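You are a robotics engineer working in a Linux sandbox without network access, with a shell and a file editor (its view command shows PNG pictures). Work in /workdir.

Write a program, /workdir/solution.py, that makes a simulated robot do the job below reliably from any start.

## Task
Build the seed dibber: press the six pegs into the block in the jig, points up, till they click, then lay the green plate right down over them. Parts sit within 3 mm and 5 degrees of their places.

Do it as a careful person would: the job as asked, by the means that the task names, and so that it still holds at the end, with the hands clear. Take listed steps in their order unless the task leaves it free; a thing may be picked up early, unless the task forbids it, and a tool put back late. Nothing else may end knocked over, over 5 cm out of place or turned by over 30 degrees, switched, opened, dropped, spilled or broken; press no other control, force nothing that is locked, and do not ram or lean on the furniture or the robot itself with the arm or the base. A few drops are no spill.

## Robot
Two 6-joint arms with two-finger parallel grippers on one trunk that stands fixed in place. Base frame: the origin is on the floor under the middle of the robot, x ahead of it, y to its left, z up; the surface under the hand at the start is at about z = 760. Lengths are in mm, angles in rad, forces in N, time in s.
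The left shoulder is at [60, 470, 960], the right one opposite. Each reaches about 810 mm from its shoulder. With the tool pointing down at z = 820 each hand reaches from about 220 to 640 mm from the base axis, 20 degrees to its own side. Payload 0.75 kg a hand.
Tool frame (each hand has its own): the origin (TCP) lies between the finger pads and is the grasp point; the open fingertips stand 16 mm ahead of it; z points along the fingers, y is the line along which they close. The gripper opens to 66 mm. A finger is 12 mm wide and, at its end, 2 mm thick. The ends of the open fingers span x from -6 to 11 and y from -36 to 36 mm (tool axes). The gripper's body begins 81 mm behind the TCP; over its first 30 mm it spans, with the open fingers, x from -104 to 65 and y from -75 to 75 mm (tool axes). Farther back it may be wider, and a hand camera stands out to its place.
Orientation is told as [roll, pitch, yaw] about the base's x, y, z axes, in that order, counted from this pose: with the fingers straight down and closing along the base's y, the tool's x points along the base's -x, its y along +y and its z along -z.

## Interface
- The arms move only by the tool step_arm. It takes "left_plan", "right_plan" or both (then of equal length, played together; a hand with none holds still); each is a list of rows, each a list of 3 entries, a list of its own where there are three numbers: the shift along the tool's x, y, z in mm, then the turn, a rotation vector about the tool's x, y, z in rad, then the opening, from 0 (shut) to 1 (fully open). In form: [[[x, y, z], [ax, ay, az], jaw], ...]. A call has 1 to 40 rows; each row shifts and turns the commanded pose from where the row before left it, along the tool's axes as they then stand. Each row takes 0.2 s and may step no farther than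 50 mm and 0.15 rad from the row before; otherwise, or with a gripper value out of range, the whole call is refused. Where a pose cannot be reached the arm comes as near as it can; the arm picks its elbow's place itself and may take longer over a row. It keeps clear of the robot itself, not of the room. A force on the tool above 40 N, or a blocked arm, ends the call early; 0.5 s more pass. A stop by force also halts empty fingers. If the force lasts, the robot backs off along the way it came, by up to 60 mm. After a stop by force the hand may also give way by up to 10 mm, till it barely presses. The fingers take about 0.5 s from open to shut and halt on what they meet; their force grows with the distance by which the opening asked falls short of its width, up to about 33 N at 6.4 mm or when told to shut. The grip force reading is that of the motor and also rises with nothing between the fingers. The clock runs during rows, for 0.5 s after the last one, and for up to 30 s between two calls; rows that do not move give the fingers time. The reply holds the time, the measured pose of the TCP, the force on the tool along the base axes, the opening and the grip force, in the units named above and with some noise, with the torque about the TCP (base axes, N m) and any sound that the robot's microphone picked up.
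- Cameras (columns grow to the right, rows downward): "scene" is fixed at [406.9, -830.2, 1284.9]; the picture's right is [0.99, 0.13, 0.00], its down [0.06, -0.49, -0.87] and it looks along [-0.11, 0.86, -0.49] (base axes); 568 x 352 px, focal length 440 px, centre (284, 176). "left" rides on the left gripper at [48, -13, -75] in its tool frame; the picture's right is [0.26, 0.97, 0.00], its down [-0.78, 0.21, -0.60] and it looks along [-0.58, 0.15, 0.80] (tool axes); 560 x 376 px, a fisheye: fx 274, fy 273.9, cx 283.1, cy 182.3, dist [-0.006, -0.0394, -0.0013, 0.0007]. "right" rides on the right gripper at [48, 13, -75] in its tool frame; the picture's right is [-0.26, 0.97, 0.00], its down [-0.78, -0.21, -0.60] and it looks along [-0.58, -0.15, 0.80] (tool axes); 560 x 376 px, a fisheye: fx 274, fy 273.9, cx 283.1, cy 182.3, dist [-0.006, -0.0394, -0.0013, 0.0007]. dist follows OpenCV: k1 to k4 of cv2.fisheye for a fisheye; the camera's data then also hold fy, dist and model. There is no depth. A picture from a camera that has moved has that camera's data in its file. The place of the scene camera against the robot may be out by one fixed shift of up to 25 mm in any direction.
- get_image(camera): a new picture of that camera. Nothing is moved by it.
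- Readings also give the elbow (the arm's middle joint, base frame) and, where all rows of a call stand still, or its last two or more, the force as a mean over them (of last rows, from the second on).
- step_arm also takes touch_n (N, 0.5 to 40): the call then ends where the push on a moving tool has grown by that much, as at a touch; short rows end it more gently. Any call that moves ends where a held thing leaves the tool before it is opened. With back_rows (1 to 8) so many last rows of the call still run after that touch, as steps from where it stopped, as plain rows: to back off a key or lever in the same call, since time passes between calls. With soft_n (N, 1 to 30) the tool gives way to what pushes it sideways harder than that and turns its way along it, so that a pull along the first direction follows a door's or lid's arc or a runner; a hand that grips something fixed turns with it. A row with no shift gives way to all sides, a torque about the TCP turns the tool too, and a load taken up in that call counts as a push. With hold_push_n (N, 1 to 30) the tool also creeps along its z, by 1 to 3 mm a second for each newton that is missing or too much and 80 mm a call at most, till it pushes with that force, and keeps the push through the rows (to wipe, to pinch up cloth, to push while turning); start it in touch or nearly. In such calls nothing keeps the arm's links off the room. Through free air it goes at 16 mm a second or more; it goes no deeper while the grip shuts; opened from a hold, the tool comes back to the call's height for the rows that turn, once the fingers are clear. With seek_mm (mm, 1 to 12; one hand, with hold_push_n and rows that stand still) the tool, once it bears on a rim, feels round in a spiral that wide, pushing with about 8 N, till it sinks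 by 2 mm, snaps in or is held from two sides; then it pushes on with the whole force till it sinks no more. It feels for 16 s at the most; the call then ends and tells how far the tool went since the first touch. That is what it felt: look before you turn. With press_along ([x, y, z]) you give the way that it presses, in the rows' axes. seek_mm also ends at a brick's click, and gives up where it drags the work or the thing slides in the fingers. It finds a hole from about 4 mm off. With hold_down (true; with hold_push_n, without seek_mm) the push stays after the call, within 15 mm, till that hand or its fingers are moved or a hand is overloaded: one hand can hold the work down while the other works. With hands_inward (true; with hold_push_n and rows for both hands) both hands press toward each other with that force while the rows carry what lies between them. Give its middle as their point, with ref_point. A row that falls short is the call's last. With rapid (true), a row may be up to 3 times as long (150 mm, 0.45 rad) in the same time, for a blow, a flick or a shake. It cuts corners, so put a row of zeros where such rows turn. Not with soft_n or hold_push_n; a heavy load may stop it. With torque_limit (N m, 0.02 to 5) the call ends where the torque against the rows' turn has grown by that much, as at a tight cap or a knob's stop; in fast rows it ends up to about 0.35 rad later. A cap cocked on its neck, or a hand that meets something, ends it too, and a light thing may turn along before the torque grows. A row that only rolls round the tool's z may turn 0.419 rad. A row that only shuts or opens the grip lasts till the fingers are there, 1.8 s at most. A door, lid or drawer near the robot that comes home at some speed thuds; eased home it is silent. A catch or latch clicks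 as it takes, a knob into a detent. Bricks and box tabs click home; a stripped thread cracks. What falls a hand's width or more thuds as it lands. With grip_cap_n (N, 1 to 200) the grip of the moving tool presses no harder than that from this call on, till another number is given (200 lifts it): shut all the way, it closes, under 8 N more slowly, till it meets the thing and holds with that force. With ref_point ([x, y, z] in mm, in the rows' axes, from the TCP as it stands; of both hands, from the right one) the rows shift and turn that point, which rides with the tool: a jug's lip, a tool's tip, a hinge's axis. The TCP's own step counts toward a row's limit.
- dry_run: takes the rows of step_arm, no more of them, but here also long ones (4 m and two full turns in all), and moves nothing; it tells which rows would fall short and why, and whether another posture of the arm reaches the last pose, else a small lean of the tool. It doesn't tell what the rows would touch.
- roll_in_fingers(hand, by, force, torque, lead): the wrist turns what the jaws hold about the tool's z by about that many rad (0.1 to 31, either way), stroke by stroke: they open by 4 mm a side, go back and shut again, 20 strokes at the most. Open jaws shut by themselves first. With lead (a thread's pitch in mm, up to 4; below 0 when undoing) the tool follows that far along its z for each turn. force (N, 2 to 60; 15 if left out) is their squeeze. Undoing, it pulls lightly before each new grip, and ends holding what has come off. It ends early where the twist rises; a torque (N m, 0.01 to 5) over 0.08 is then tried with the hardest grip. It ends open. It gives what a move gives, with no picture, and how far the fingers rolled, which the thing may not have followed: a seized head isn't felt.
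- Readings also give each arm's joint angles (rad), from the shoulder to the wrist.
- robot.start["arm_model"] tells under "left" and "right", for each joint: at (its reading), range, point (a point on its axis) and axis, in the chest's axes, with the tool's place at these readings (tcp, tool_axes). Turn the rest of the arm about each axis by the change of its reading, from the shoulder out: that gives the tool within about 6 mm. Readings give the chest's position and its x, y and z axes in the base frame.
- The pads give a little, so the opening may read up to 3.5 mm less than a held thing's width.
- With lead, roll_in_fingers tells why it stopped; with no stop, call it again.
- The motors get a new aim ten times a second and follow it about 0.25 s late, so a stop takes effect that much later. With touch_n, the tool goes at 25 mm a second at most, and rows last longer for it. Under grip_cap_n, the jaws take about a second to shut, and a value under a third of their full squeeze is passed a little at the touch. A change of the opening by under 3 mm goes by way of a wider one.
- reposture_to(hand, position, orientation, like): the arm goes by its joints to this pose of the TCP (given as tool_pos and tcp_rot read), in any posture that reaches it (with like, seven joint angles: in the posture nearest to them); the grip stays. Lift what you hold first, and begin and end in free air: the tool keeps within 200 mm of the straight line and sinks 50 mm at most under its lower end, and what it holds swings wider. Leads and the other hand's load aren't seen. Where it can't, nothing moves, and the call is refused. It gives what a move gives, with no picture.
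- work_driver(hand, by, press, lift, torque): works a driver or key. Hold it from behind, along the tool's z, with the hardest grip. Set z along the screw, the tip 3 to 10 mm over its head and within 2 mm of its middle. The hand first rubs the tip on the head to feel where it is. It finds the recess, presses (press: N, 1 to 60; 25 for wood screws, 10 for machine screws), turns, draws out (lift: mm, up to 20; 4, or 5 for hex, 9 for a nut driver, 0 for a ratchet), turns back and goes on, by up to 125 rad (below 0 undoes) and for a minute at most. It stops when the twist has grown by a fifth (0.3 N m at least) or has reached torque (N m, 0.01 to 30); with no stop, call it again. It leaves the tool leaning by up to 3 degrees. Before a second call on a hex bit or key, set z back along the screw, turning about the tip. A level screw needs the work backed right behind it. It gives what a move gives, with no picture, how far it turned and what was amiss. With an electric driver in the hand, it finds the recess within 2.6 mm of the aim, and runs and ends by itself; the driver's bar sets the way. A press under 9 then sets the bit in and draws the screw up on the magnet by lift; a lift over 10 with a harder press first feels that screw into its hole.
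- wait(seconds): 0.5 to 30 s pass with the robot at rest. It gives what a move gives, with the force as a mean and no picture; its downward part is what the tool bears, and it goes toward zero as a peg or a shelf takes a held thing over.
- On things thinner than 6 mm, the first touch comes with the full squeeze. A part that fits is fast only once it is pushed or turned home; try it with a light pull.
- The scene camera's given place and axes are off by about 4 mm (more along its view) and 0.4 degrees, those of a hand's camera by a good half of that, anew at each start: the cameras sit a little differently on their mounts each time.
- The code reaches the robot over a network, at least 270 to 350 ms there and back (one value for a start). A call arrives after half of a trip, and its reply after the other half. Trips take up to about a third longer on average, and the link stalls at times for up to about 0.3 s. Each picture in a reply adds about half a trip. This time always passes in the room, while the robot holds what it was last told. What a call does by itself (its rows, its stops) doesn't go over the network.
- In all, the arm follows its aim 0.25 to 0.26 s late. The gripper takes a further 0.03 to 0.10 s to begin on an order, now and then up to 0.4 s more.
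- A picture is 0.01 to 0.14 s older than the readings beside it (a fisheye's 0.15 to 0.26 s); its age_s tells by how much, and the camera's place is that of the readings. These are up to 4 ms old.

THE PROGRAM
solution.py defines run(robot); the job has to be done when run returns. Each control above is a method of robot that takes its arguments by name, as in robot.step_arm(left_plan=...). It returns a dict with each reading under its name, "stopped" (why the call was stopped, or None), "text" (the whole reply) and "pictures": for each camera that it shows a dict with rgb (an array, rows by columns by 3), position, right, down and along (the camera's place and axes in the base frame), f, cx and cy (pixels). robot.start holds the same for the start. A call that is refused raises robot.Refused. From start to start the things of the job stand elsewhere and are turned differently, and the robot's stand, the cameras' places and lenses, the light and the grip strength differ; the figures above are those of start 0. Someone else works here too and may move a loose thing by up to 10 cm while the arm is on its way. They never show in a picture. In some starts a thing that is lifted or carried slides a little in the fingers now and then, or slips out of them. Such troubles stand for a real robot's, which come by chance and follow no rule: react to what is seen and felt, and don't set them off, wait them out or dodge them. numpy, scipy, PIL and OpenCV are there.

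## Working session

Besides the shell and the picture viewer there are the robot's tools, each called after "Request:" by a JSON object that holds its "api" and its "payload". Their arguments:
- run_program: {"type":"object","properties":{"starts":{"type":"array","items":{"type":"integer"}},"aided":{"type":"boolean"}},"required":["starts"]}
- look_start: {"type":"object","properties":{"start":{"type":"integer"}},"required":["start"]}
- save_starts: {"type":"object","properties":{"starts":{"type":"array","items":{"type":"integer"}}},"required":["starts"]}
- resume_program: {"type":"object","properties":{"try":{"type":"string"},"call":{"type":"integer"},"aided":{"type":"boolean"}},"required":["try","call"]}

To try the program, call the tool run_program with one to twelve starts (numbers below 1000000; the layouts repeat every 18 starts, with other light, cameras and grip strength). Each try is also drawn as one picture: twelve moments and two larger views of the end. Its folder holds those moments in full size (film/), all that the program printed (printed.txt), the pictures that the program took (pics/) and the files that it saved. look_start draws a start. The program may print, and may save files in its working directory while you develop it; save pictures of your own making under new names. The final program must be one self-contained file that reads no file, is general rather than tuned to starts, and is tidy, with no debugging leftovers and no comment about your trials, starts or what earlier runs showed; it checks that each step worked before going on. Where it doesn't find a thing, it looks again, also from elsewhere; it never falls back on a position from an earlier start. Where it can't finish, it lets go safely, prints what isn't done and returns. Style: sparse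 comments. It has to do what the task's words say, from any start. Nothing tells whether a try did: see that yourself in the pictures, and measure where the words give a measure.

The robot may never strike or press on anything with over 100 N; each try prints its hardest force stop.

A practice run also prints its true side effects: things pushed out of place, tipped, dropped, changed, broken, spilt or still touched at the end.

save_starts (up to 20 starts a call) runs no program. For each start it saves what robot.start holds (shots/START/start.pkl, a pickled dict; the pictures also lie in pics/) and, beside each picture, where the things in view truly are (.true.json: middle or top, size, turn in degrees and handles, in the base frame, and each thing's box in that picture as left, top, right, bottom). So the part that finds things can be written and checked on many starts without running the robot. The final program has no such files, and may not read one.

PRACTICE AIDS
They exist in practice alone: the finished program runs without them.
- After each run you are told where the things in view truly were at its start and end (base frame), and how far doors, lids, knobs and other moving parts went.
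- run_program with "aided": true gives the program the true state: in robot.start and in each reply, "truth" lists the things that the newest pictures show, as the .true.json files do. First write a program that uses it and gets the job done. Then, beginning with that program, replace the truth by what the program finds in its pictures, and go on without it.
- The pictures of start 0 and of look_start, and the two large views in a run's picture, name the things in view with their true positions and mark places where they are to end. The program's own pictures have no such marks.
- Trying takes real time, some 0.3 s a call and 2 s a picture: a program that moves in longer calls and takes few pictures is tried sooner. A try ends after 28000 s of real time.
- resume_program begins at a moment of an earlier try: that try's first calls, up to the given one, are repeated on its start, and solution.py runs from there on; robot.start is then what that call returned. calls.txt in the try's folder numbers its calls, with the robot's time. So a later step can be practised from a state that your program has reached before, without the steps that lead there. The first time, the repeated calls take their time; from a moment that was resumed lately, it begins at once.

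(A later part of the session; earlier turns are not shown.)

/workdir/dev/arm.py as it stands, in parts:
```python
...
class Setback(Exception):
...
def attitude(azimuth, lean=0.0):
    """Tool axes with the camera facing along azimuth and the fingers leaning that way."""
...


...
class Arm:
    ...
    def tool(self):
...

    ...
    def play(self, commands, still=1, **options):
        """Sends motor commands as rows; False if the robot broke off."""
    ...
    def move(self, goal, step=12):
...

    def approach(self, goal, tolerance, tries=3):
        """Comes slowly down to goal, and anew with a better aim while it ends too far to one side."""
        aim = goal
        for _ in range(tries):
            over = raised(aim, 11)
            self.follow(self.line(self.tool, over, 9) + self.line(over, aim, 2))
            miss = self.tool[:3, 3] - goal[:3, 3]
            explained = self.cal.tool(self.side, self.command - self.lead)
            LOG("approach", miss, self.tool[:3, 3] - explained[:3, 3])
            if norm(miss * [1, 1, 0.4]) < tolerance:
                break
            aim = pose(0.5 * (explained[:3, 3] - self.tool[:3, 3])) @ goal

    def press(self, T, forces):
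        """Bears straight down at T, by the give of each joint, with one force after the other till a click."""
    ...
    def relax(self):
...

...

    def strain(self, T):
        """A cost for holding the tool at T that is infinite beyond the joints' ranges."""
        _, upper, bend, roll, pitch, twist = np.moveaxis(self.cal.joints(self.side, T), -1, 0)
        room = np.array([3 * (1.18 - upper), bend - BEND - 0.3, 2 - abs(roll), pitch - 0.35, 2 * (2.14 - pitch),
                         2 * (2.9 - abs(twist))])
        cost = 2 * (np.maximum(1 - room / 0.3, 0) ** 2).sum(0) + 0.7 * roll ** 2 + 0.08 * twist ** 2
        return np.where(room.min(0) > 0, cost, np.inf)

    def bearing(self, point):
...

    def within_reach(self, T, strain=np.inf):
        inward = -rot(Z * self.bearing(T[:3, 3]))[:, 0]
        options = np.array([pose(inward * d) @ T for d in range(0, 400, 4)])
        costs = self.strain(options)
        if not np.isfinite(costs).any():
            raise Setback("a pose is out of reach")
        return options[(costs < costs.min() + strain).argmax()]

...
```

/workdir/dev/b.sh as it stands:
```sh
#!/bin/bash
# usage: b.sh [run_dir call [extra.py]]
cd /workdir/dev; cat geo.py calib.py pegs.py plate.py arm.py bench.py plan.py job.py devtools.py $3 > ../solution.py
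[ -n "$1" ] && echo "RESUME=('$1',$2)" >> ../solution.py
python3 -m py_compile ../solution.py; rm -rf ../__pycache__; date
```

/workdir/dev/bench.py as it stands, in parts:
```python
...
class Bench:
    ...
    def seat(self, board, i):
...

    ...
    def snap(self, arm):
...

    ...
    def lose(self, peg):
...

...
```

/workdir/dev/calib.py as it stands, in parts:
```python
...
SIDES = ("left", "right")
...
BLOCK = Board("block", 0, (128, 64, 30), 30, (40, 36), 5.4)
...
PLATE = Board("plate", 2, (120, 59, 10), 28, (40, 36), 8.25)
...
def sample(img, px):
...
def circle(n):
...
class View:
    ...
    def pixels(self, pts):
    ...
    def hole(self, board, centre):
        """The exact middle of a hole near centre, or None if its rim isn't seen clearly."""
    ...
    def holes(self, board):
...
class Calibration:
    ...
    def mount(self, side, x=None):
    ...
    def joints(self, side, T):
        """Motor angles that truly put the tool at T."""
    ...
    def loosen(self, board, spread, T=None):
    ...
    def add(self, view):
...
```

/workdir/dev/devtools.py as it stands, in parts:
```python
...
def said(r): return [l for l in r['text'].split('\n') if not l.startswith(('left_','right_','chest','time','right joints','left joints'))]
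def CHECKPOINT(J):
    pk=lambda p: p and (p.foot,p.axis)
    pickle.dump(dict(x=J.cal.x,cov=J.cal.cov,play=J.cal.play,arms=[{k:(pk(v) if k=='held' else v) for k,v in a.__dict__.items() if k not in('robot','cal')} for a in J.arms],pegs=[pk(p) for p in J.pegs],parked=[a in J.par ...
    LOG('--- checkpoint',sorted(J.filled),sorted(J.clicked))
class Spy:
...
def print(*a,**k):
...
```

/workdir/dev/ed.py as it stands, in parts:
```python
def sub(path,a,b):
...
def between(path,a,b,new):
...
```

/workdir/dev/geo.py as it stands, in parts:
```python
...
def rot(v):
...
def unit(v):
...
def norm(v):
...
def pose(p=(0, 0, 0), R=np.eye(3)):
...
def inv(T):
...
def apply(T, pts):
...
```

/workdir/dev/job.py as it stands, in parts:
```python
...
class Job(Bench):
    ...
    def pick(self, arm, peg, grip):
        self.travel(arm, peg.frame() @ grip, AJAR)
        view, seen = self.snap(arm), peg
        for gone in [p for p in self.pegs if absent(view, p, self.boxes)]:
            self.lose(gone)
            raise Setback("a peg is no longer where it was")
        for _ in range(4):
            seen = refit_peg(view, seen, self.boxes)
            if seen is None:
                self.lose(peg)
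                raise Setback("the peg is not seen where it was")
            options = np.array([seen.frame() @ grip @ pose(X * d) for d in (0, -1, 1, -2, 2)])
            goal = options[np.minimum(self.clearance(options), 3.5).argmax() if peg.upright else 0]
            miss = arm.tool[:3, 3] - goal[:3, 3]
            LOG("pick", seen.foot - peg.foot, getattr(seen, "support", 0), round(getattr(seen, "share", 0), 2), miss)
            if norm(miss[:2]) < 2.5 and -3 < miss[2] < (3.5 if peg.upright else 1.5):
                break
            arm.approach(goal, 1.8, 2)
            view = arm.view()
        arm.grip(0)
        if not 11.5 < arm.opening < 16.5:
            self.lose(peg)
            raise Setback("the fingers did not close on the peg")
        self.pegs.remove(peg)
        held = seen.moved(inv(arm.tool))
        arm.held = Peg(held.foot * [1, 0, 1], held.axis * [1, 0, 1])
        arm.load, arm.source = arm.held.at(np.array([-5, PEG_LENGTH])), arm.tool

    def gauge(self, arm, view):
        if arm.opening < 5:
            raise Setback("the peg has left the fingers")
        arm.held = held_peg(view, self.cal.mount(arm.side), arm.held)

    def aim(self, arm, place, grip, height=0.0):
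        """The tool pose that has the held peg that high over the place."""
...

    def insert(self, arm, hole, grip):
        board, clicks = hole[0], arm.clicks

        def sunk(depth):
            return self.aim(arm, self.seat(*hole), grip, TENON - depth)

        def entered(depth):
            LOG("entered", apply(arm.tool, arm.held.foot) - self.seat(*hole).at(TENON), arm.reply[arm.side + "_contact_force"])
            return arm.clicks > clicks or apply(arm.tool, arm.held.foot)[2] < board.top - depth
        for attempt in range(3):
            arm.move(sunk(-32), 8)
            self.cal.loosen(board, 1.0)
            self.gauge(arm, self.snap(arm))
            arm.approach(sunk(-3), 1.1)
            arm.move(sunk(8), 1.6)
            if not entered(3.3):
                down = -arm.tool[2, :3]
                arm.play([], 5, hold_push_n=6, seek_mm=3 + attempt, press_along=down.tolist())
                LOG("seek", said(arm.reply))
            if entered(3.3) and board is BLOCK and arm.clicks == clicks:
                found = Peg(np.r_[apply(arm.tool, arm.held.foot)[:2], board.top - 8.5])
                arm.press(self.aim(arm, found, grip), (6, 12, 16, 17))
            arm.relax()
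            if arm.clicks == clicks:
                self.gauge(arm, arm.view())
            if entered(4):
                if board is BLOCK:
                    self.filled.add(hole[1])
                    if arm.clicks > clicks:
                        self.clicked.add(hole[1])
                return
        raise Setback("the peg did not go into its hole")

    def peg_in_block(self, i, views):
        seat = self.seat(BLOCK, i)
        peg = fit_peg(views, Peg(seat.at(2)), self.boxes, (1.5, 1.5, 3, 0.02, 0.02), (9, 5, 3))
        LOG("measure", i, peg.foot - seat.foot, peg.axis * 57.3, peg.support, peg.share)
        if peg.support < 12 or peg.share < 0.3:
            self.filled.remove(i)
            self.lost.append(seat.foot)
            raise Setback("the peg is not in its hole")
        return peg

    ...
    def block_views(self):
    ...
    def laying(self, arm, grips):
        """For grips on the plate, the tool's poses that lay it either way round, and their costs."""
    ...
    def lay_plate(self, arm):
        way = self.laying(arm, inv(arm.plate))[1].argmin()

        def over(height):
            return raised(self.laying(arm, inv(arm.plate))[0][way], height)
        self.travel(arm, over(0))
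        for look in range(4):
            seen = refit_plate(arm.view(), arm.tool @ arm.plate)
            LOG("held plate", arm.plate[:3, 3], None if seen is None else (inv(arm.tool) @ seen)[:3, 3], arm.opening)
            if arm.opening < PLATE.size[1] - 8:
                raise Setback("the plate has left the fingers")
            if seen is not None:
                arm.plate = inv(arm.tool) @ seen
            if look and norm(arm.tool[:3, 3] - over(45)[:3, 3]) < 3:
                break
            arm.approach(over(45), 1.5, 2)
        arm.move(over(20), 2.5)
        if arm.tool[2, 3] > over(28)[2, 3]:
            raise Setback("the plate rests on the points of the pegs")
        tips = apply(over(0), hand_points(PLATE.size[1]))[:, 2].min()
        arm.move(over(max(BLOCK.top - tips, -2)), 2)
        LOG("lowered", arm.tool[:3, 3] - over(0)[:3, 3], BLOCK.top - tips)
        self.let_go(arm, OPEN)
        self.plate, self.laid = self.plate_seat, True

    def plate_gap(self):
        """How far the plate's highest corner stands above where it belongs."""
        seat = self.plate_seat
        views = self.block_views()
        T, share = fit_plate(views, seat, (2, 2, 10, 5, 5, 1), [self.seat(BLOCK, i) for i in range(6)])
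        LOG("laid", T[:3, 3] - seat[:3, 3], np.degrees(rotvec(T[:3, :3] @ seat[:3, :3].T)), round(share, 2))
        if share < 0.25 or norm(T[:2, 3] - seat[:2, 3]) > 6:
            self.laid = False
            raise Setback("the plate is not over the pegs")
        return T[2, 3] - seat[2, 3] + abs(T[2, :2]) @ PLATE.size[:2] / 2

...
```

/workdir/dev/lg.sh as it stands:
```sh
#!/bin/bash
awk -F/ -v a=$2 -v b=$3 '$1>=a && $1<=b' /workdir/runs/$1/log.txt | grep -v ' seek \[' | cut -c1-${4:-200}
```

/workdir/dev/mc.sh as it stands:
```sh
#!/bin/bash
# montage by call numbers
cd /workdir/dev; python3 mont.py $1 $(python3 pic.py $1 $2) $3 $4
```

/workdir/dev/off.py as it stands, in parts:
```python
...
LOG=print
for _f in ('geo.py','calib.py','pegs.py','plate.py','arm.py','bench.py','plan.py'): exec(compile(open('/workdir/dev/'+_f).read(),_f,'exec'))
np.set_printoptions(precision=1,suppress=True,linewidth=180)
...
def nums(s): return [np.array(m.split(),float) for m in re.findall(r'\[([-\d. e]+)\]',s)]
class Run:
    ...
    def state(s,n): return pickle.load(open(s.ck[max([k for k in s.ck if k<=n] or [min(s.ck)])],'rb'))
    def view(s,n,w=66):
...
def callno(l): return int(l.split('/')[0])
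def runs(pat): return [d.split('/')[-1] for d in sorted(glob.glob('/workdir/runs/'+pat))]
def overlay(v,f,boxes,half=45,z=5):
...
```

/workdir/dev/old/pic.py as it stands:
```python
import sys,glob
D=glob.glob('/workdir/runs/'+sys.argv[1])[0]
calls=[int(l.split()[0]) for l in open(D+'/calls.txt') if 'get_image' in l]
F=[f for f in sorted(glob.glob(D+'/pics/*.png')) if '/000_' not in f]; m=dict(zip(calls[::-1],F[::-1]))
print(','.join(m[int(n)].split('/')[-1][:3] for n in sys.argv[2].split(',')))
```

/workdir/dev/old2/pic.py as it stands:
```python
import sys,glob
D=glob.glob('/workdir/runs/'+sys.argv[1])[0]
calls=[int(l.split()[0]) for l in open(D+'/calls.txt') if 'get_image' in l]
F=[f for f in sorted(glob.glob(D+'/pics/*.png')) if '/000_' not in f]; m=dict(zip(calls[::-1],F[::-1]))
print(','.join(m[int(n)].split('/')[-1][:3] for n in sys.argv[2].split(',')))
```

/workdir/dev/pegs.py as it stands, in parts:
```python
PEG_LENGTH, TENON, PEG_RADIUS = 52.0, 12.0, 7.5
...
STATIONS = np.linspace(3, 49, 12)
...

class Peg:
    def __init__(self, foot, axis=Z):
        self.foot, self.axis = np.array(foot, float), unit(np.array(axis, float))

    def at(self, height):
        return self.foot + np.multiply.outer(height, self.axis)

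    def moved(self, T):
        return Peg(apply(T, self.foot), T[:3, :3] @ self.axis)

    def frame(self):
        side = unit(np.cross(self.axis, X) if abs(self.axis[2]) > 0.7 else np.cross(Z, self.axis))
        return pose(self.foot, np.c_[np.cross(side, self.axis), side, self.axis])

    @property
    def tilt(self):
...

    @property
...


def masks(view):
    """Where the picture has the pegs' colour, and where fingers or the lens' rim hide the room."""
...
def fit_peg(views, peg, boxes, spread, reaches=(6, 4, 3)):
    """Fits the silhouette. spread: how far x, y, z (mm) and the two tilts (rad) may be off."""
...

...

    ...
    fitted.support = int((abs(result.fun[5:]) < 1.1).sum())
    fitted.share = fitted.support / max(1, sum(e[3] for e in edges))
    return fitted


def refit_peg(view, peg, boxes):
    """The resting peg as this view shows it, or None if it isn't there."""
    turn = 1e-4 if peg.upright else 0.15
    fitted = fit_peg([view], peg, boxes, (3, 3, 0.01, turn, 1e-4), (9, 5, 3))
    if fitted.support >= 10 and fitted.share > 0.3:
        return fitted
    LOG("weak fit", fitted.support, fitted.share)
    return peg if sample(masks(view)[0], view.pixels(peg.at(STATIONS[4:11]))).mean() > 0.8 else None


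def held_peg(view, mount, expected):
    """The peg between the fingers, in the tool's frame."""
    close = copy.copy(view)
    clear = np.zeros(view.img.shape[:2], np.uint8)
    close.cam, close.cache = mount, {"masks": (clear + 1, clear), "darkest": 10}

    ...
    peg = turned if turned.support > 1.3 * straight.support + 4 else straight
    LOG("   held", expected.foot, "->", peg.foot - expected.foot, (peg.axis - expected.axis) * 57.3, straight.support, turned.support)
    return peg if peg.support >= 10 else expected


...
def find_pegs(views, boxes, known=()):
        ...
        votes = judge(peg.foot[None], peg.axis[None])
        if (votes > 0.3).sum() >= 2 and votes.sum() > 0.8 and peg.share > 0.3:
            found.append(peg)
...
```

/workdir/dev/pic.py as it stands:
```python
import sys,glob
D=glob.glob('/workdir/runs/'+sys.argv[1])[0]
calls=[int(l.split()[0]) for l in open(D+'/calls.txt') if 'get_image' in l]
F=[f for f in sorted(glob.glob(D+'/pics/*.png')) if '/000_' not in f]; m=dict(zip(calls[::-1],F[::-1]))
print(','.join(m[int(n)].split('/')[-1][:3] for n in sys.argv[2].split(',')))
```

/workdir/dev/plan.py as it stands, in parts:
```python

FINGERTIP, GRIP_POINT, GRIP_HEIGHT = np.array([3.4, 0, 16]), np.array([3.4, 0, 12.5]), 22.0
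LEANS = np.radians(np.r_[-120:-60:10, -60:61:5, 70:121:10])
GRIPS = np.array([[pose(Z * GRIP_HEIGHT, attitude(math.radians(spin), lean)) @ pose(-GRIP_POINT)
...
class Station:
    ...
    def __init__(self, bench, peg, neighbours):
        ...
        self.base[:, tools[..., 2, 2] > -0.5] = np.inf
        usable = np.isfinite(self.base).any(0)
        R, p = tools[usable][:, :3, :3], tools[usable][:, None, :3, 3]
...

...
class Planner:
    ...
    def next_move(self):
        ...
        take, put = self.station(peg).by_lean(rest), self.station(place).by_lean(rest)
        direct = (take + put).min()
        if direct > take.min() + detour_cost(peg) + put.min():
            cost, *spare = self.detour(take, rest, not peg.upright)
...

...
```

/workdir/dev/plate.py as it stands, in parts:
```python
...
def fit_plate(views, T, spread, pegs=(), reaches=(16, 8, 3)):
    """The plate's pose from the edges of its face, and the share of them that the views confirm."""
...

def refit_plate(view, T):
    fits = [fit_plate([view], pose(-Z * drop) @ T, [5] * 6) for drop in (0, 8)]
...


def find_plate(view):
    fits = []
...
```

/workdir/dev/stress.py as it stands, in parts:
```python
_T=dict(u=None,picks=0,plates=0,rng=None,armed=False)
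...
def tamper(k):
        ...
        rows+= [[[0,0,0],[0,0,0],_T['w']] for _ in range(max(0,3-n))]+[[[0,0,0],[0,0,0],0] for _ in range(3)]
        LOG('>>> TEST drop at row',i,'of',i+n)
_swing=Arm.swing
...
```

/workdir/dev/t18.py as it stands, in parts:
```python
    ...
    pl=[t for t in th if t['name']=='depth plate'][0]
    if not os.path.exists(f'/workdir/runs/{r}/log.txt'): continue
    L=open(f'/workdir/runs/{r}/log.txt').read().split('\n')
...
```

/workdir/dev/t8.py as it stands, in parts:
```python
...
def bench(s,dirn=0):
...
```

View /workdir/pics/m1.png

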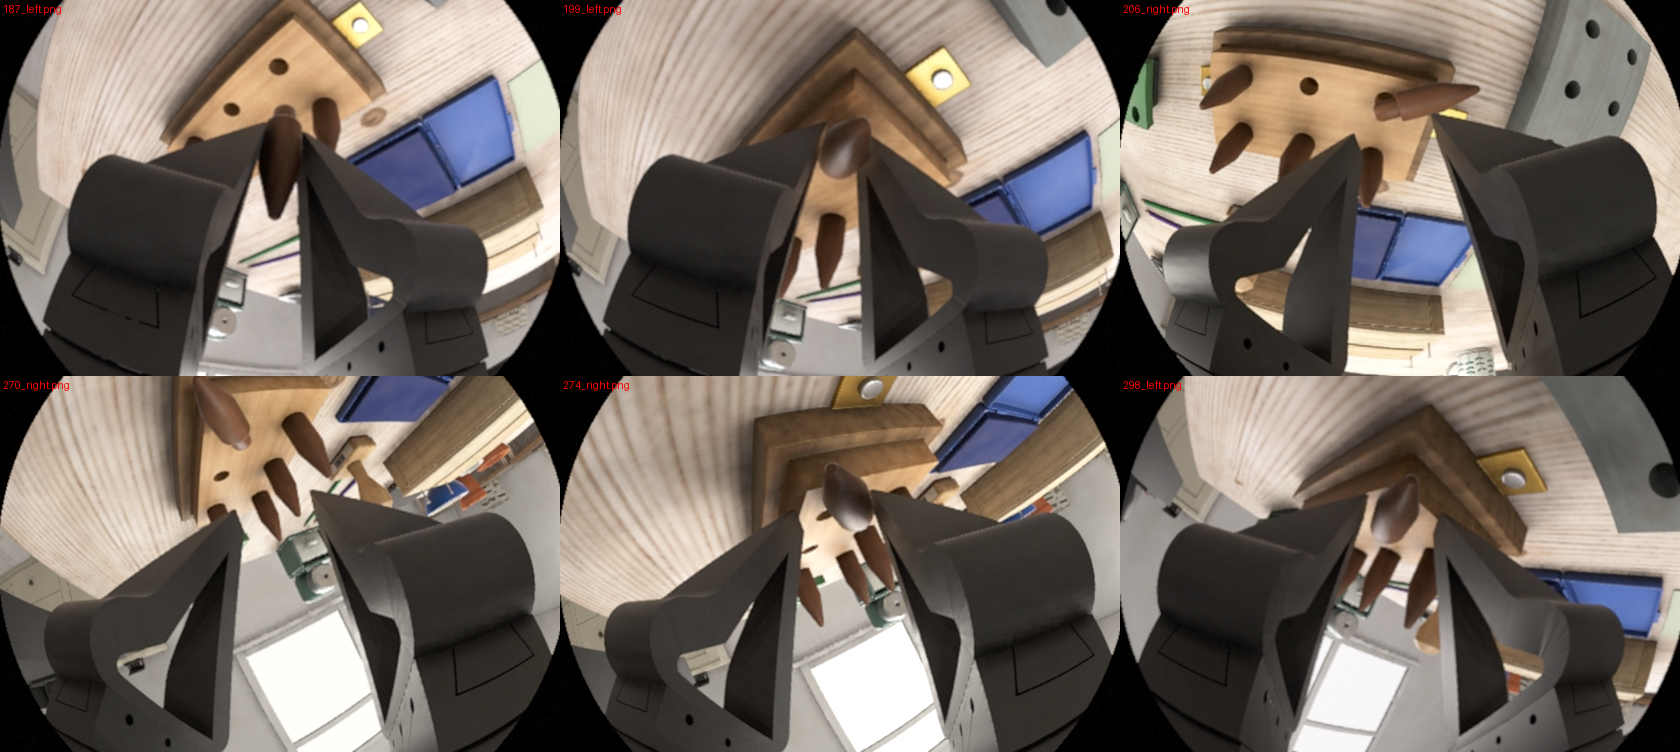

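```bash
cd /workdir/dev && export OMP_NUM_THREADS=1 && cat > t19.py <<'E'
exec(open('off.py').read())
rows=[]
for r in runs(sys.argv[1]):
    L=open(f'/workdir/runs/{r}/log.txt').read().split('\n'); plan=None
    for i,l in enumerate(L):
        if ' plan ' in l: plan=l
        if ' entered ' in l and ' approach ' in L[i-1]:
            ap=nums(L[i-1])[0]; en=nums(l)[0]; side=plan.split()[3]; lean=plan.split('lean ')[1].split()[0]
            j=i+1
            while j<len(L) and 'checkpoint' not in L[j] and '>>>' not in L[j] and ' approach ' not in L[j]: j+=1
            seg=L[i:j]; sk=[x for x in seg if ' seek ' in x]; np_=sum(' press ' in x for x in seg); click=any('snap' in x for x in seg)
            t=''
            if sk: t='SEEK %ds '%(int(sk[0].split()[0].split('/')[1])-int(l.split()[0].split('/')[1]))+re.sub(r"the (left|right) tool went since the first touch|stopped in row.*?hand\)|; the commanded.*?one",'',sk[0].split('seek')[1])[:75]
            rows.append((side,ap,en,bool(sk),click))
            if sk or len(sys.argv)>2: print(r[:3],r[9:],callno(l),side[0],lean,'rack' if 'rack' in plan else '',ap,en,'press',np_,'click' if click else 'NO',t)
for s in SIDES:
    R=[x for x in rows if x[0]==s]; print(s,len(R),'seek',sum(x[3] for x in R),'noclick',sum(not x[4] for x in R),'noclick|seek',sum(x[3] and not x[4] for x in R),'mean drift',np.mean([x[2]-x[1] for x in R],0),np.std([x[2]-x[1] for x in R],0))
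E
python3 t19.py '01[5-9]*'
```

```text
015 1 60 r 0.0  [-0.4 -0.4 -0.8] [ 0.2  0.2 -3.1] press 0 click SEEK 9s  [': [1.0, 0.2, -6.2]', ': it sank and bears again, or is held from two sid
015 1 81 r 10.0  [0.5 0.6 1.6] [ 1.2  1.5 -3.2] press 0 click SEEK 17s  [': [0.9, 0.3, -9.5]', 'heard: snap', ': it sank and bears again, or is he
015 11 40 r 0.0  [-1.2 -0.7 -2.4] [ 0.3  0.4 -3.1] press 0 click SEEK 16s  [': [-0.1, -1.2, -9.2]', 'heard: snap', ': it sank and bears again, or is 
015 11 82 r 10.0  [ 0.4  0.2 -0.5] [ 1.1 -0.1 -3.2] press 0 click SEEK 17s  [': [0.2, 0.2, -7.2]']
016 11 145 l 20.0  [-0.1  0.2 -0.9] [ 1.9 -2.  -2.3] press 4 NO SEEK 17s  [': [0.8, -0.1, -7.4]']
017 0 83 r 25.0  [ 0.  -0.7  0.5] [ 0.9  0.4 -3. ] press 0 click SEEK 18s  [': [0.7, 1.8, -7.9]', 'heard: snap']
017 5 84 r 60.0  [-0.2  0.6  0.7] [ 2.   1.4 -0.8] press 2 click SEEK 6s  [': [-2.7, -2.9, -6.4]', ': it sank and bears again, or is held from two s
017 6 114 l -50.0  [0.7 0.9 0.5] [ 1.6 -0.6 -1.6] press 3 click SEEK 3s  [': [0.5, -1.0, -6.4]', ': it sank and bears again, or is held from two si
018 12 91 l 20.0  [0.6 0.2 0.9] [ 0.6 -1.2 -2.9] press 0 click SEEK 10s  [': [-0.7, 0.4, -8.7]', 'heard: snap', ': it sank and bears again, or is h
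018 12 125 r 25.0  [ 0.4 -0.2  0.3] [ 2.2  0.9 -1.3] press 2 click SEEK 9s  [': [-3.8, -4.6, -6.6]', ': it sank and bears again, or is held from two s
018 13 39 r 0.0  [-1.3  1.1 -0.2] [ 0.9  2.7 -0.5] press 4 NO SEEK 6s  [': [-2.3, -4.5, -6.3]', ': it sank and bears again, or is held from two s
018 17 122 l 20.0  [-0.6  0.4 -2.4] [ 1.1 -1.6  0.1] press 4 click SEEK 14s  [': [-3.7, 1.4, -9.4]', ': it sank and bears again, or is held from two si
018 17 144 l 25.0  [-0.9 -0.1 -4.7] [-0.6 -0.6 -2.6] press 0 click SEEK 17s  [': [1.5, -3.2, -9.1]', 'heard: snap', ': it sank and bears again, or is h
018 17 163 l 15.0  [-0.5 -1.3  2.4] [ 1.4 -2.4 -1.2] press 4 click SEEK 6s  [': [0.2, -0.9, -6.1]', ': it sank and bears again, or is held from two si
018 19 97 l 20.0  [ 0.4  0.6 -2.9] [ 1.9 -1.9 -1.5] press 3 click SEEK 14s  [': [-1.1, 2.0, -6.5]', ': it sank and bears again, or is held from two si
019 21 124 l -25.0  [-0.2  0.6  0.9] [ 0.9 -1.3 -1.9] press 4 NO SEEK 8s  [': [-4.2, 2.4, -6.6]', ': it sank and bears again, or is held from two si
019 21 160 l 15.0  [-0.7  0.9 -4.5] [ 0.8 -1.1 -1.8] press 3 NO SEEK 17s  [': [-1.2, 0.7, -5.2]']
019 21 336 r 60.0  [-0.9  0.5 -0.2] [ 0.6  1.3 -2.1] press 3 click SEEK 6s  [': [-1.8, -4.1, -6.4]', ': it sank and bears again, or is held from two s
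019 25 145 l 20.0  [-0.4 -0.6  0.5] [ 1.3 -3.7 -1.1] press 0 click SEEK 11s  [': [2.0, -2.7, -8.5]', 'heard: snap', ': it sank and bears again, or is h
019 25 182 l 25.0  [-1.1 -0.2 -2.9] [ 1.1 -3.6 -1.5] press 0 click SEEK 17s  [': [-0.3, 0.2, -10.4]', 'heard: snap', ': it sank and bears again, or is 
019 25 199 l 15.0  [-0.1  0.6 -0. ] [ 0.7 -0.4 -1. ] press 3 NO SEEK 14s  [': [0.8, -2.2, -9.7]', ': it sank and bears again, or is held from two si
019 26 108 r 10.0  [-1.7  2.1 -0. ] [-0.1  3.2 -1.3] press 3 click SEEK 10s  [': [1.5, -4.4, -7.1]', ': it sank and bears again, or is held from two si
019 26 171 l 60.0  [-0.5 -0.7 -0.8] [ 1.4 -0.  -1.9] press 2 click SEEK 7s  [': [0.1, 0.0, -5.2]', ': it sank and bears again, or is held from two sid
019 27 103 l 60.0  [ 0.5 -0.6  0.2] [ 0.3 -0.6 -3.3] press 0 click SEEK 16s  [': [-2.3, -0.5, -9.5]', 'heard: snap', ': it sank and bears again, or is 
left 46 seek 14 noclick 8 noclick|seek 4 mean drift [ 0.7 -0.9 -3. ] [0.7 0.9 2.4]
right 92 seek 10 noclick 6 noclick|seek 1 mean drift [ 0.6  0.4 -4.5] [0.6 0.6 1.4]
```

```bash
cd /workdir && dev/lg.sh 019_start28 103 116; dev/lg.sh 019_start26 186 212;  dev/mc.sh 019_start26 204,206 && cp pics/m1.png pics/m2.png; grep get_image runs/019_start28/calls.txt | awk '$1>102 && $1<116'
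```

```text
103/219 found [400.3   2.6 767.6] [6.5 7.6 0. ] 112 0.9333333333333333
103/219 --- checkpoint [0, 1, 2] [0, 1, 2]
103/219 plan 22.5 left [369.2 151.9 760. ] 0 -> [434.3 -61.4 778. ] ('block', 4) lean 20.0 direct 2.6 1.3 1.3
103/219 >>> TEST shift [ 4. 11.  0.]
105/223 weak fit 12 0.2222222222222222
105/223 pick [0. 0. 0.] 0 0 [ 0.3 -0.5 70.6]
106/227 approach [-1.   0.7 -1.2] [-0.2  0.3 -0.3]
107/227 weak fit 5 0.10416666666666667
107/227 pick [0. 0. 0.] 0 0 [-1.   0.8 -1.7]
108/229 >>> Setback: the fingers did not close on the peg
108/229 
111/234 --- checkpoint [0, 1, 2] [0, 1, 2]
115/244 found [342.8 168.3 767.6] [-7.2  7.   0. ] 133 0.9366197183098591
115/244 found [332.4 157.1 767.5] [-9.7 -2.4  0.1] 123 0.9761904761904762
115/244 --- checkpoint [0, 1, 2] [0, 1, 2]
115/244 plan 58.6 left [400.3   2.6 767.5] 90 -> [277.9 -42.5 767.5] None lean 90.0 direct inf 2.3 0.7
186/422 plate [ 382.9 -388.8  788.1] [ 0.5  0.3 99.6]
187/426 approach [1.3 0.8 1.1] [0.7 0.7 0.6]
188/427 --- checkpoint [0, 1, 2, 3, 4, 5] [0, 1, 2, 3, 4, 5]
189/430 >>> TEST drop at row 9 of 38
189/430 >>> Setback: Refused('the rows must be a list of 1 to 40 entries')
189/430 Traceback (most recent call last):
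190/431 --- checkpoint [0, 1, 2, 3, 4, 5] [0, 1, 2, 3, 4, 5]
191/434 said ['right hand out of reach, approached as far as the arm can: row 9 (row 9: joint 6 at its end (1 is at the shoulder); short by 11.0 mm and 0.105 rad)']
191/434 >>> Setback: the right arm was stopped: out of reach
191/434 
192/435 --- checkpoint [0, 1, 2, 3, 4, 5] [0, 1, 2, 3, 4, 5]
194/442 held plate [2.8 0.  1.8] None 57.7
195/445 approach [1.8 0.3 2.2] [0.8 0.1 0.9]
196/448 approach [-0.1 -0.5 -0.8] [ 0.3 -0.4 -0.2]
197/448 held plate [2.8 0.  1.8] [ 3.  -0.1  1.6] 57.7
199/454 lowered [-0.1  0.6  5.7] 4.534079066065942
201/457 --- checkpoint [0, 1, 2, 3, 4, 5] [0, 1, 2, 3, 4, 5]
206/467 laid [ -0.3 -11.1   0.1] [-0.2  0.6 -0.1] 0.33
206/467 >>> Setback: the plate is not over the pegs
206/467 
206/467 --- checkpoint [0, 1, 2, 3, 4, 5] [0, 1, 2, 3, 4, 5]
208/472 find_plate 0.67
208/472 plate grip right [0.  8.  3.1 0. ] 8.52968916315952
210/479 plate [ 411.6 -139.2  800. ] [ 0.2 -0.2 89.9]
211/482 approach [-0.3 -0.9  0.4] [ 0.1 -0.5  0.1]
212/482 plate [ 411.8 -139.5  800.4] [ 0.7 -0.4 89.9]
103 219.2 s get_image
105 223.1 s get_image
107 227.4 s get_image
113 240.2 s get_image
115 244.8 s get_image
```

View /workdir/pics/m2.png

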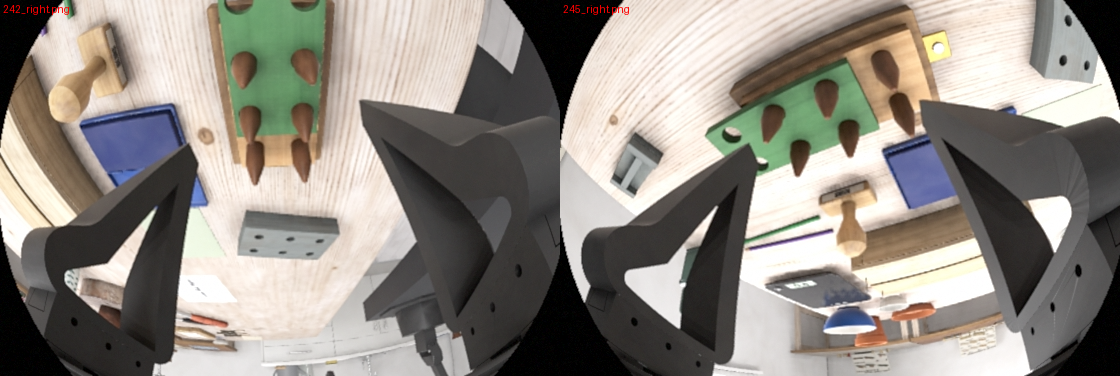

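```bash
cd /workdir/dev && export OMP_NUM_THREADS=1 && cat > t20.py <<'E'
exec(open('off.py').read())
LOG=lambda *a:0
def close_view(view,mount):
    close = copy.copy(view); clear = np.zeros(view.img.shape[:2], np.uint8)
    close.cam, close.cache = mount, {"masks": (clear + 1, clear), "darkest": 10}
    return close
ims=[]
for r in runs(sys.argv[1]):
    R=Run(r); lean=None
    for i,l in enumerate(R.log):
        if ' plan ' in l: lean=float(l.split('lean ')[1].split()[0])
        if '  held ' in l and lean is not None:
            second=' plan ' not in R.log[i-1] and ' pick ' not in R.log[i-1]
            if not second and max(map(int,l.split()[-2:]))>26: continue
            v=R.view(callno(l),13.5); c=close_view(v,R.cal.mount(v.side))
            ax=attitude(0,math.radians(lean)).T@Z; ex=Peg(nums(l)[0],ax); t=time.time()
            b=max((fit_peg([c],Peg(ex.foot-v.tool[2,:3]*s,ex.axis),[],(2,.6,1.5,.003,.08),(12,6,3)) for s in (0,5,-5)),key=lambda p:p.support)
            res=[]
            for a in (-80,-60,-40,-20,0,20,40,60,80):
                axis=rot(Y*math.radians(a))@ex.axis
                for h in (22,12):
                    f=fit_peg([c],Peg(GRIP_POINT-h*axis,axis),[],(3,.6,3,.003,.15),(12,6,3)); res.append((f.support,a,h,f))
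            res.sort(key=lambda x:-x[0]); f=res[0][3]
            ang=lambda f: round(math.degrees(math.atan2(np.cross(ex.axis,f.axis)[1],ex.axis@f.axis)))
            print(r[:3],r[9:],callno(l),'2nd' if second else '1st',lean,'base',b.support,round(b.share,2),ang(b),'wide',f.support,round(f.share,2),ang(f),f.foot-ex.foot,[(x[0],ang(x[3])) for x in res[1:3]])
            if b.support<20: ims.append(np.vstack([overlay(c,b,[],75,2),overlay(c,f,[],75,2)]))
if ims: Image.fromarray(np.hstack(ims[:6])).save('/workdir/pics/m1.png')
E
python3 t20.py '01[7-9]*'
```

```text
017 14 146 1st -5.0 base 23 0.85 0 wide 23 0.82 0 [ 0.1 -0.1  0.7] [(21, -28), (21, -29)]
017 6 110 1st -50.0 base 24 0.52 -9 wide 37 0.73 -12 [-4.4  0.2 -9.4] [(24, -9), (20, -25)]
018 13 46 2nd 0.0 base 22 0.79 -10 wide 22 0.69 -11 [-4.5  0.1 -2. ] [(13, -19), (12, 34)]
018 15 63 2nd 10.0 base 22 0.88 -7 wide 22 0.81 -8 [-4.5 -0.  -3.5] [(21, -9), (18, -8)]
018 15 130 2nd 30.0 base 17 0.59 -5 wide 20 0.67 -14 [-10.8  -0.2  -3.3] [(19, -14), (16, 4)]
018 17 63 2nd 20.0 base 20 0.74 -4 wide 19 0.76 -7 [-6.7  0.2 -6.4] [(19, -5), (18, -6)]
018 17 96 2nd 10.0 base 26 0.96 -10 wide 27 0.96 -11 [-5.4  0.3 -7.4] [(25, -10), (24, -10)]
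018 19 36 1st 0.0 base 26 0.81 0 wide 26 0.84 0 [ 0.5 -0.1 -1. ] [(26, 0), (16, 10)]
018 19 153 1st -50.0 base 24 0.63 -2 wide 23 0.46 -13 [-3.3  0.5 -9.8] [(21, 0), (20, -43)]
019 21 131 2nd -25.0 base 19 0.76 9 wide 19 0.45 32 [11.6 -0.3 -9.3] [(18, -11), (17, 3)]
019 21 166 2nd 15.0 base 4 0.16 -3 wide 21 0.88 -60 [-20.9   0.5 -10.7] [(19, -61), (17, -37)]
019 21 289 2nd -50.0 base 8 0.3 -3 wide 27 0.84 -9 [ 10.    0.7 -12. ] [(25, -10), (25, -8)]
019 22 92 1st -5.0 base 24 0.89 -1 wide 21 0.78 0 [ 0.  -0.1 -0. ] [(17, 15), (16, 23)]
019 25 57 2nd 25.0 base 21 0.68 -8 wide 23 0.56 -9 [-6.3  0.4 -6.3] [(23, -8), (22, -10)]
019 25 205 2nd 15.0 base 21 0.72 -7 wide 20 0.71 -7 [-4.9 -0.1 -8.7] [(12, -22), (12, 21)]
019 28 211 2nd 60.0 base 33 0.82 3 wide 33 0.82 3 [ 0.9 -0.1 -1.6] [(32, 2), (32, 3)]
```

View /workdir/pics/m1.png

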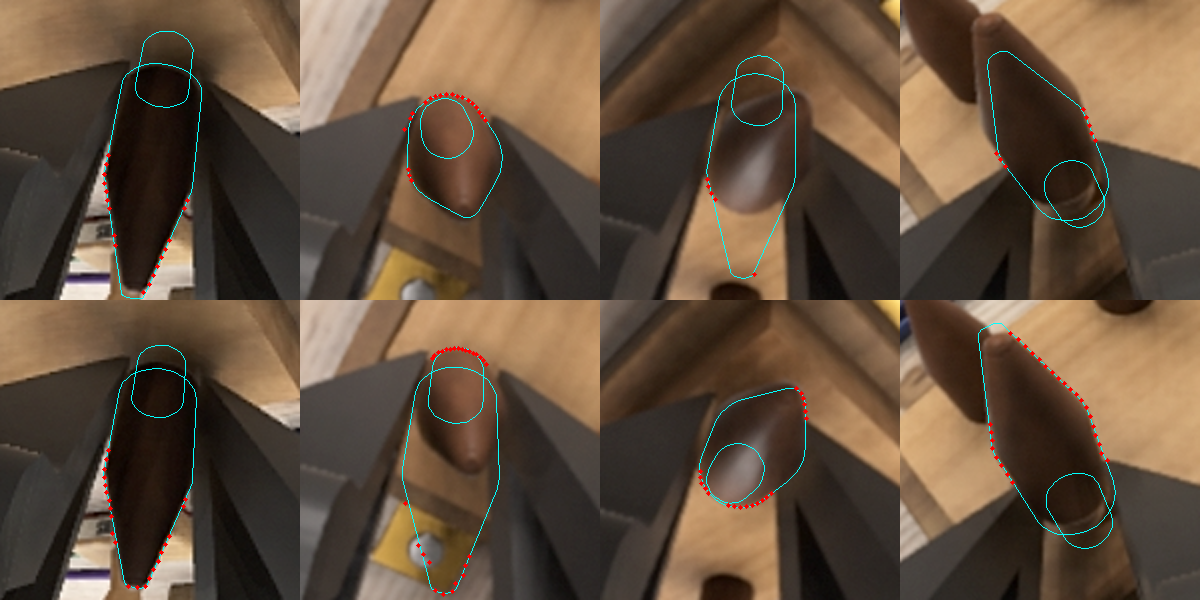

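```bash
cd /workdir/dev && export OMP_NUM_THREADS=1 && sed -i 's/if b.support<20:/if b.support<26:/' t20.py && python3 t20.py '017_start6' && cp ../pics/m1.png ../pics/a.png && python3 t20.py '018_start19' && python3 -c "
from PIL import Image; import numpy as np
Image.fromarray(np.hstack([np.array(Image.open('/workdir/pics/'+f)) for f in ('a.png','m1.png')])).save('/workdir/pics/m2.png')"; ./lg.sh 017_start6 100 122 170
```

```text
017 6 110 1st -50.0 base 24 0.52 -9 wide 37 0.73 -12 [-4.4  0.2 -9.4] [(24, -9), (20, -25)]
018 19 36 1st 0.0 base 26 0.81 0 wide 26 0.84 0 [ 0.5 -0.1 -1. ] [(26, 0), (16, 10)]
018 19 153 1st -50.0 base 24 0.63 -2 wide 23 0.46 -13 [-3.3  0.5 -9.8] [(21, 0), (20, -43)]
102/216 pick [-1.6 -3.   0. ] 39 0.7 [-6.6 -0.  83.8]
103/221 approach [-0.8 -2.5  1. ] [-0.2 -0.7  0.3]
104/224 approach [ 1.2 -0.1  1.1] [ 1.2 -0.8  1.6]
105/224 pick [-2.  -3.4  0. ] 22 0.35 [ 1.2 -0.2  1.4]
110/236    held [-12.9  -0.   27.5] -> [-3.9  0.8 -6. ] [5.5 0.  7.8] 15 24
111/239 approach [ 2.2 -1.3  3.6] [ 0.4 -0.3  0.8]
112/242 approach [ 0.8  1.4 -1.9] [ 1.   1.5 -1.8]
113/244 approach [0.7 0.9 0.5] [ 1.4  1.5 -0.1]
114/247 entered [ 1.6 -0.6 -1.6] [-2.9, 9.0, 5.7]
115/250 said ['the left tool went since the first touch: [0.5, -1.0, -6.4]', 'stopped in row 5 (left hand): it sank and bears again, or is held from two sides; the comman
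115/250 entered [ 2.4 -2.2 -7.9] [0.8, -1.6, 0.6]
116/252 press 6 [-0.   0.4  0.3] [  2.3  -3.6  -2.5 -31.6  -2.2  21.8] [  0.9   1.3  -8.6 -25.3   1.8  25.3] [0.11, 3.67, 10.01] 0 13.4
117/254 press 12 [-0.4  1.  -1.4] [  2.5  -2.7  -1.2 -37.1  -2.6  10.6] [-0.2  2.8 -7.3 -9.7  3.  14.7] [2.58, -2.5, 12.84] 0 13.4
118/256 said ['heard: snap']
118/256 press 16 [-0.9  1.6 -5.5] [  0.7   1.6   1.6 -23.   -0.5  -2.6] [-1.5  5.7 -7.3 10.1  4.   7.9] [3.53, -6.5, 17.18] 1 13.4
119/257 entered [  0.5  -0.8 -14.3] [-0.7, 3.8, 2.6]
121/260 --- checkpoint [0, 1, 2, 3, 4] [0, 1, 2, 3, 4]
121/260 plan 3.0 left [493.2  45.5 760. ] 0 -> [ 394.3 -113.7  778. ] ('block', 5) lean 25.0 direct 3.0 1.1 1.9
```

View /workdir/pics/m2.png

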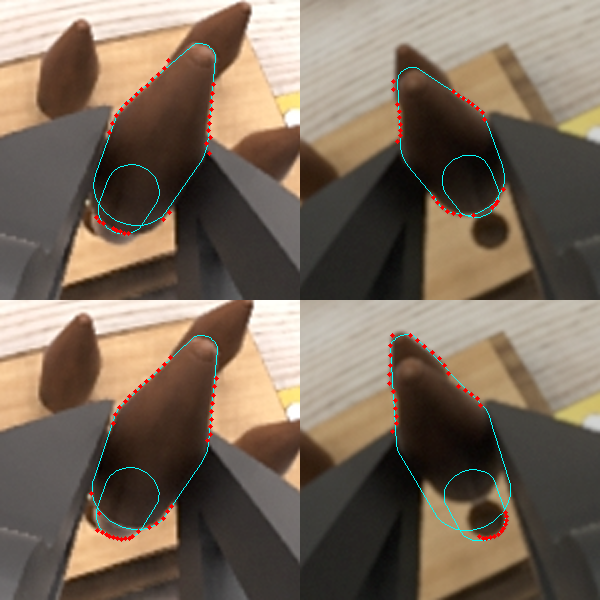

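```bash
cd /workdir/dev && export OMP_NUM_THREADS=1 && cat > e3.py <<'E'
exec(open('ed.py').read())
sub('pegs.py','''    fitted.share = fitted.support / max(1, sum(e[3] for e in edges))
''','''    fitted.share = fitted.support / max(1, sum(e[3] for e in edges))
    fitted.score = fitted.support * fitted.share
''')
between('pegs.py','def refit_peg','def held_peg','''def refit_peg(view, peg, boxes):
    """The resting peg as this view shows it, or None if it isn't there."""
    def fit(shift):
        return fit_peg([view], peg.moved(pose(shift)), boxes, (3, 3, 0.01, 1e-4 if peg.upright else 0.15, 1e-4), (9, 5, 3))
    fitted = fit(0 * X)
    if fitted.share < 0.6:
        fitted = clearly_best(fitted, map(fit, np.vstack([8 * circle(6), 16 * circle(12)])))
    if fitted.support >= 10 and fitted.share > 0.3:
        return fitted
    LOG("weak fit", fitted.support, fitted.share)
    return peg if sample(masks(view)[0], view.pixels(peg.at(STATIONS[4:11]))).mean() > 0.8 else None


''')
sub('pegs.py','def refit_peg','''def clearly_best(likely, others):
    best = max(others, key=lambda peg: peg.score)
    LOG("   wide", round(likely.score), round(best.score), round(best.share, 2), best.foot - likely.foot)
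    return best if best.share > 0.6 and best.score > 1.5 * likely.score + 3 else likely


def refit_peg''')
sub('pegs.py','''    LOG("   held"''','''    if peg.share < 0.7:
        axes = [rot(Y * turn) @ expected.axis for turn in np.linspace(-1.4, 1.4, 9)]
        guesses = [Peg(GRIP_POINT - height * axis, axis) for axis in axes for height in (GRIP_HEIGHT, TENON)]
        peg = clearly_best(peg, (fit_peg([close], g, [], (3, 0.6, 3, 0.003, 0.15), (12, 6, 3)) for g in guesses))
    LOG("   held"''')
line='FINGERTIP, GRIP_POINT, GRIP_HEIGHT = np.array([3.4, 0, 16]), np.array([3.4, 0, 12.5]), 22.0\n'
sub('plan.py',line,'')
sub('pegs.py','\n\nclass Peg:',line+'\n\nclass Peg:')
sub('pegs.py','votes.sum() > 0.8 and peg.share > 0.3','votes.sum() > 0.8 and peg.share > 0.45')
between('plan.py','GRIPS =','DETOUR,','''SPINS, OFFSETS = np.array(list(itertools.product(np.radians(range(0, 360, 15)), (0, -7, 7)))).T
GRIPS = np.array([[pose(Z * GRIP_HEIGHT, attitude(spin, lean)) @ pose(Y * offset - GRIP_POINT)
                   for spin, offset in zip(SPINS, OFFSETS)] for lean in LEANS])
''')
sub('plan.py','''        usable =''','''        # Only a lying peg may be taken off centre: it rolls to the middle as the fingers shut.
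        self.base[..., OFFSETS != 0] += np.inf if peg.upright else 8
        usable =''')
between('plate.py','def refit_plate','def find_plate','''def rivals(T):
    """The pose itself, and those one hole along, which fit much of the same picture."""
    return [T @ pose(X * shift) for shift in PLATE.holes[::2, 0]]


def refit_plate(view, T):
    fits = [fit_plate([view], guess, [5] * 6) for guess in rivals(T) + [pose(-8 * Z) @ T]]
    T, share = max(fits, key=lambda fit: fit[1])
    LOG("   shares", np.array([fit[1] for fit in fits]) * 10)
    return T if share > 0.4 else None


''')
sub('job.py','''        seat = self.plate_seat
        views = self.block_views()
        T, share = fit_plate(views, seat, (2, 2, 10, 5, 5, 1), [self.seat(BLOCK, i) for i in range(6)])
''','''        views, seat, pegs = self.block_views(), self.plate_seat, [self.seat(BLOCK, i) for i in range(6)]
        fits = [fit_plate(views, guess, (2, 2, 10, 5, 5, 1), pegs) for guess in rivals(seat)]
        T, share = max(fits, key=lambda fit: fit[1])
''')
sub('job.py','''            if seen is None:
                raise Setback("the plate is not seen where it was")''','''            if seen is None or norm(seen[:3, 3] - self.plate[:3, 3]) > 15:
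                raise Setback("the plate is not seen where it was")''')
sub('job.py','''        way = self.laying(arm, inv(arm.plate))[1].argmin()
''','''        tools, costs = self.laying(arm, inv(arm.plate))
        way = (costs + 0.5 * abs(self.cal.joints(arm.side, tools) - arm.q).max(1)).argmin()
''')
between('job.py','    def insert(','    def peg_in_block','''    def insert(self, arm, hole, grip):
        board, clicks = hole[0], arm.clicks

        def sunk(depth):
            # A peg that meets the rim is dragged away from the shoulder, so the aim is a little short.
            return pose(0.4 * arm.inward(self.seat(*hole).foot)) @ self.aim(arm, self.seat(*hole), grip, TENON - depth)

        def entered(depth):
            LOG("entered", apply(arm.tool, arm.held.foot) - self.seat(*hole).at(TENON), arm.reply[arm.side + "_contact_force"])
            return arm.clicks > clicks or apply(arm.tool, arm.held.foot)[2] < board.top - depth
        for attempt in range(3):
            arm.move(sunk(-32), 8)
            self.cal.loosen(board, 1.0)
            self.gauge(arm, self.snap(arm))
            arm.approach(sunk(-3), 1.1)
            arm.move(sunk(8), 1.6)
            if not entered(3.3):
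                arm.play([], 5, hold_push_n=6, seek_mm=3 + attempt, press_along=(-arm.tool[2, :3]).tolist())
                LOG("seek", said(arm.reply))
                if arm.clicks == clicks:
                    self.gauge(arm, arm.view())
            if entered(3.3) and board is BLOCK and arm.clicks == clicks:
                found = Peg(np.r_[apply(arm.tool, arm.held.foot)[:2], board.top - 8.5])
                arm.press(self.aim(arm, found, grip), (6, 12, 16, 17))
            arm.relax()
            if arm.clicks == clicks:
                self.gauge(arm, arm.view())
            if entered(4):
                if board is BLOCK:
                    self.filled.add(hole[1])
                    if arm.clicks > clicks:
                        self.clicked.add(hole[1])
                return
        raise Setback("the peg did not go into its hole")

''')
sub('job.py','''        arm.held = held_peg(view, self.cal.mount(arm.side), arm.held)
''','''        before = arm.held
        arm.hold(held_peg(view, self.cal.mount(arm.side), before))
        if before.axis @ arm.held.axis < math.cos(0.35):
            raise Setback("the peg has turned in the fingers")
''')
sub('job.py','''        held = seen.moved(inv(arm.tool))
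        arm.held = Peg(held.foot * [1, 0, 1], held.axis * [1, 0, 1])
        arm.load, arm.source = arm.held.at(np.array([-5, PEG_LENGTH])), arm.tool
''','''        held, arm.source = seen.moved(inv(arm.tool)), arm.tool
        arm.hold(Peg(held.foot * [1, 0, 1], held.axis * [1, 0, 1]))
''')
sub('arm.py','''    def strain(self, T):''','''    def hold(self, peg):
        self.held, self.load = peg, peg.at(np.array([-5, PEG_LENGTH]))

    def strain(self, T):''')
sub('arm.py','''    def within_reach(self, T, strain=np.inf):
        inward = -rot(Z * self.bearing(T[:3, 3]))[:, 0]
        options = np.array([pose(inward * d) @ T''','''    def inward(self, point):
        return unit((self.shoulder - point) * [1, 1, 0])

    def within_reach(self, T, strain=np.inf):
        options = np.array([pose(self.inward(T[:3, 3]) * d) @ T''')
sub('plan.py','''        direct = (take + put).min()
''','''        if not np.isfinite(take).any():
            self.bench.lose(peg)
            raise Setback("a peg lies where the fingers can't take it")
        direct = (take + put).min()
''')
E
python3 e3.py && ./b.sh && cat > t21.py <<'E'
exec(open('off.py').read())
out=[]
LOG=lambda *a: out.append(a)
n=0
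for r in runs(sys.argv[1]):
    R=Run(r); 
    for i,l in enumerate(R.log):
        if ' plan ' in l:
            f=nums(l)[0]; P=[Peg(*p) for p in R.state(callno(l))['pegs']]; peg=min(P,key=lambda p:norm(p.foot-f)); seen=peg
        if 'TEST shift' in l: seen=peg=Peg(peg.foot+nums(l)[0],peg.axis)
        if ' pick [' in l or ('weak fit' in l and '>>>' in R.log[i+1]):
            if seen is None: continue
            v=R.view(callno(l),28); out.clear(); s=refit_peg(v,seen,R.boxes); n+=1
            w=[o for o in out if 'wide' in o[0]]
            if w and w[0][3]>.6 and w[0][2]>1.2*w[0][1]: print(r,callno(l),round(peg.tilt),*w[0],None if s is None else s.foot-seen.foot)
            seen=s
print(n)
E
time python3 t21.py '01[7-9]*'
```

```text
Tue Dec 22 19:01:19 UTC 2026
018_start19 49 0    wide 16 20 0.65 [ 0.1 -0.   0. ] [-0.1  0.  -0. ]
019_start21 231 90    wide 1 23 0.67 [-6.9  0.5 -0. ] [-5.9  2.8 -0. ]
019_start21 257 90    wide 1 16 0.63 [-2.2 -6.3 -0. ] [-5.4 -5.1 -0. ]
019_start21 318 90    wide 0 56 0.88 [-8.8  1.1 -0. ] [-9.4  1.1 -0. ]
019_start28 105 0    wide 2 18 0.68 [-2.1 -5.6 -0. ] [ -4.2 -11.9  -0. ]
295
real	0m19.457s
user	0m18.913s
sys	0m0.304s
```

```bash
cd /workdir/dev && cat >> stress.py <<'E'
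_gap=Job.plate_gap
def plate_gap(J):
    g=_gap(J)
    if not _T.get('gap'): _T['gap']=1; LOG('>>> TEST gap'); return 5
    return g
Job.plate_gap=plate_gap
E
sed -i "s/^        LOG('>>> TEST drop at row'/        del rows[40:]\n&/" stress.py; ./b.sh "" "" stress.py
```

```text
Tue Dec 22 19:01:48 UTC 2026
```

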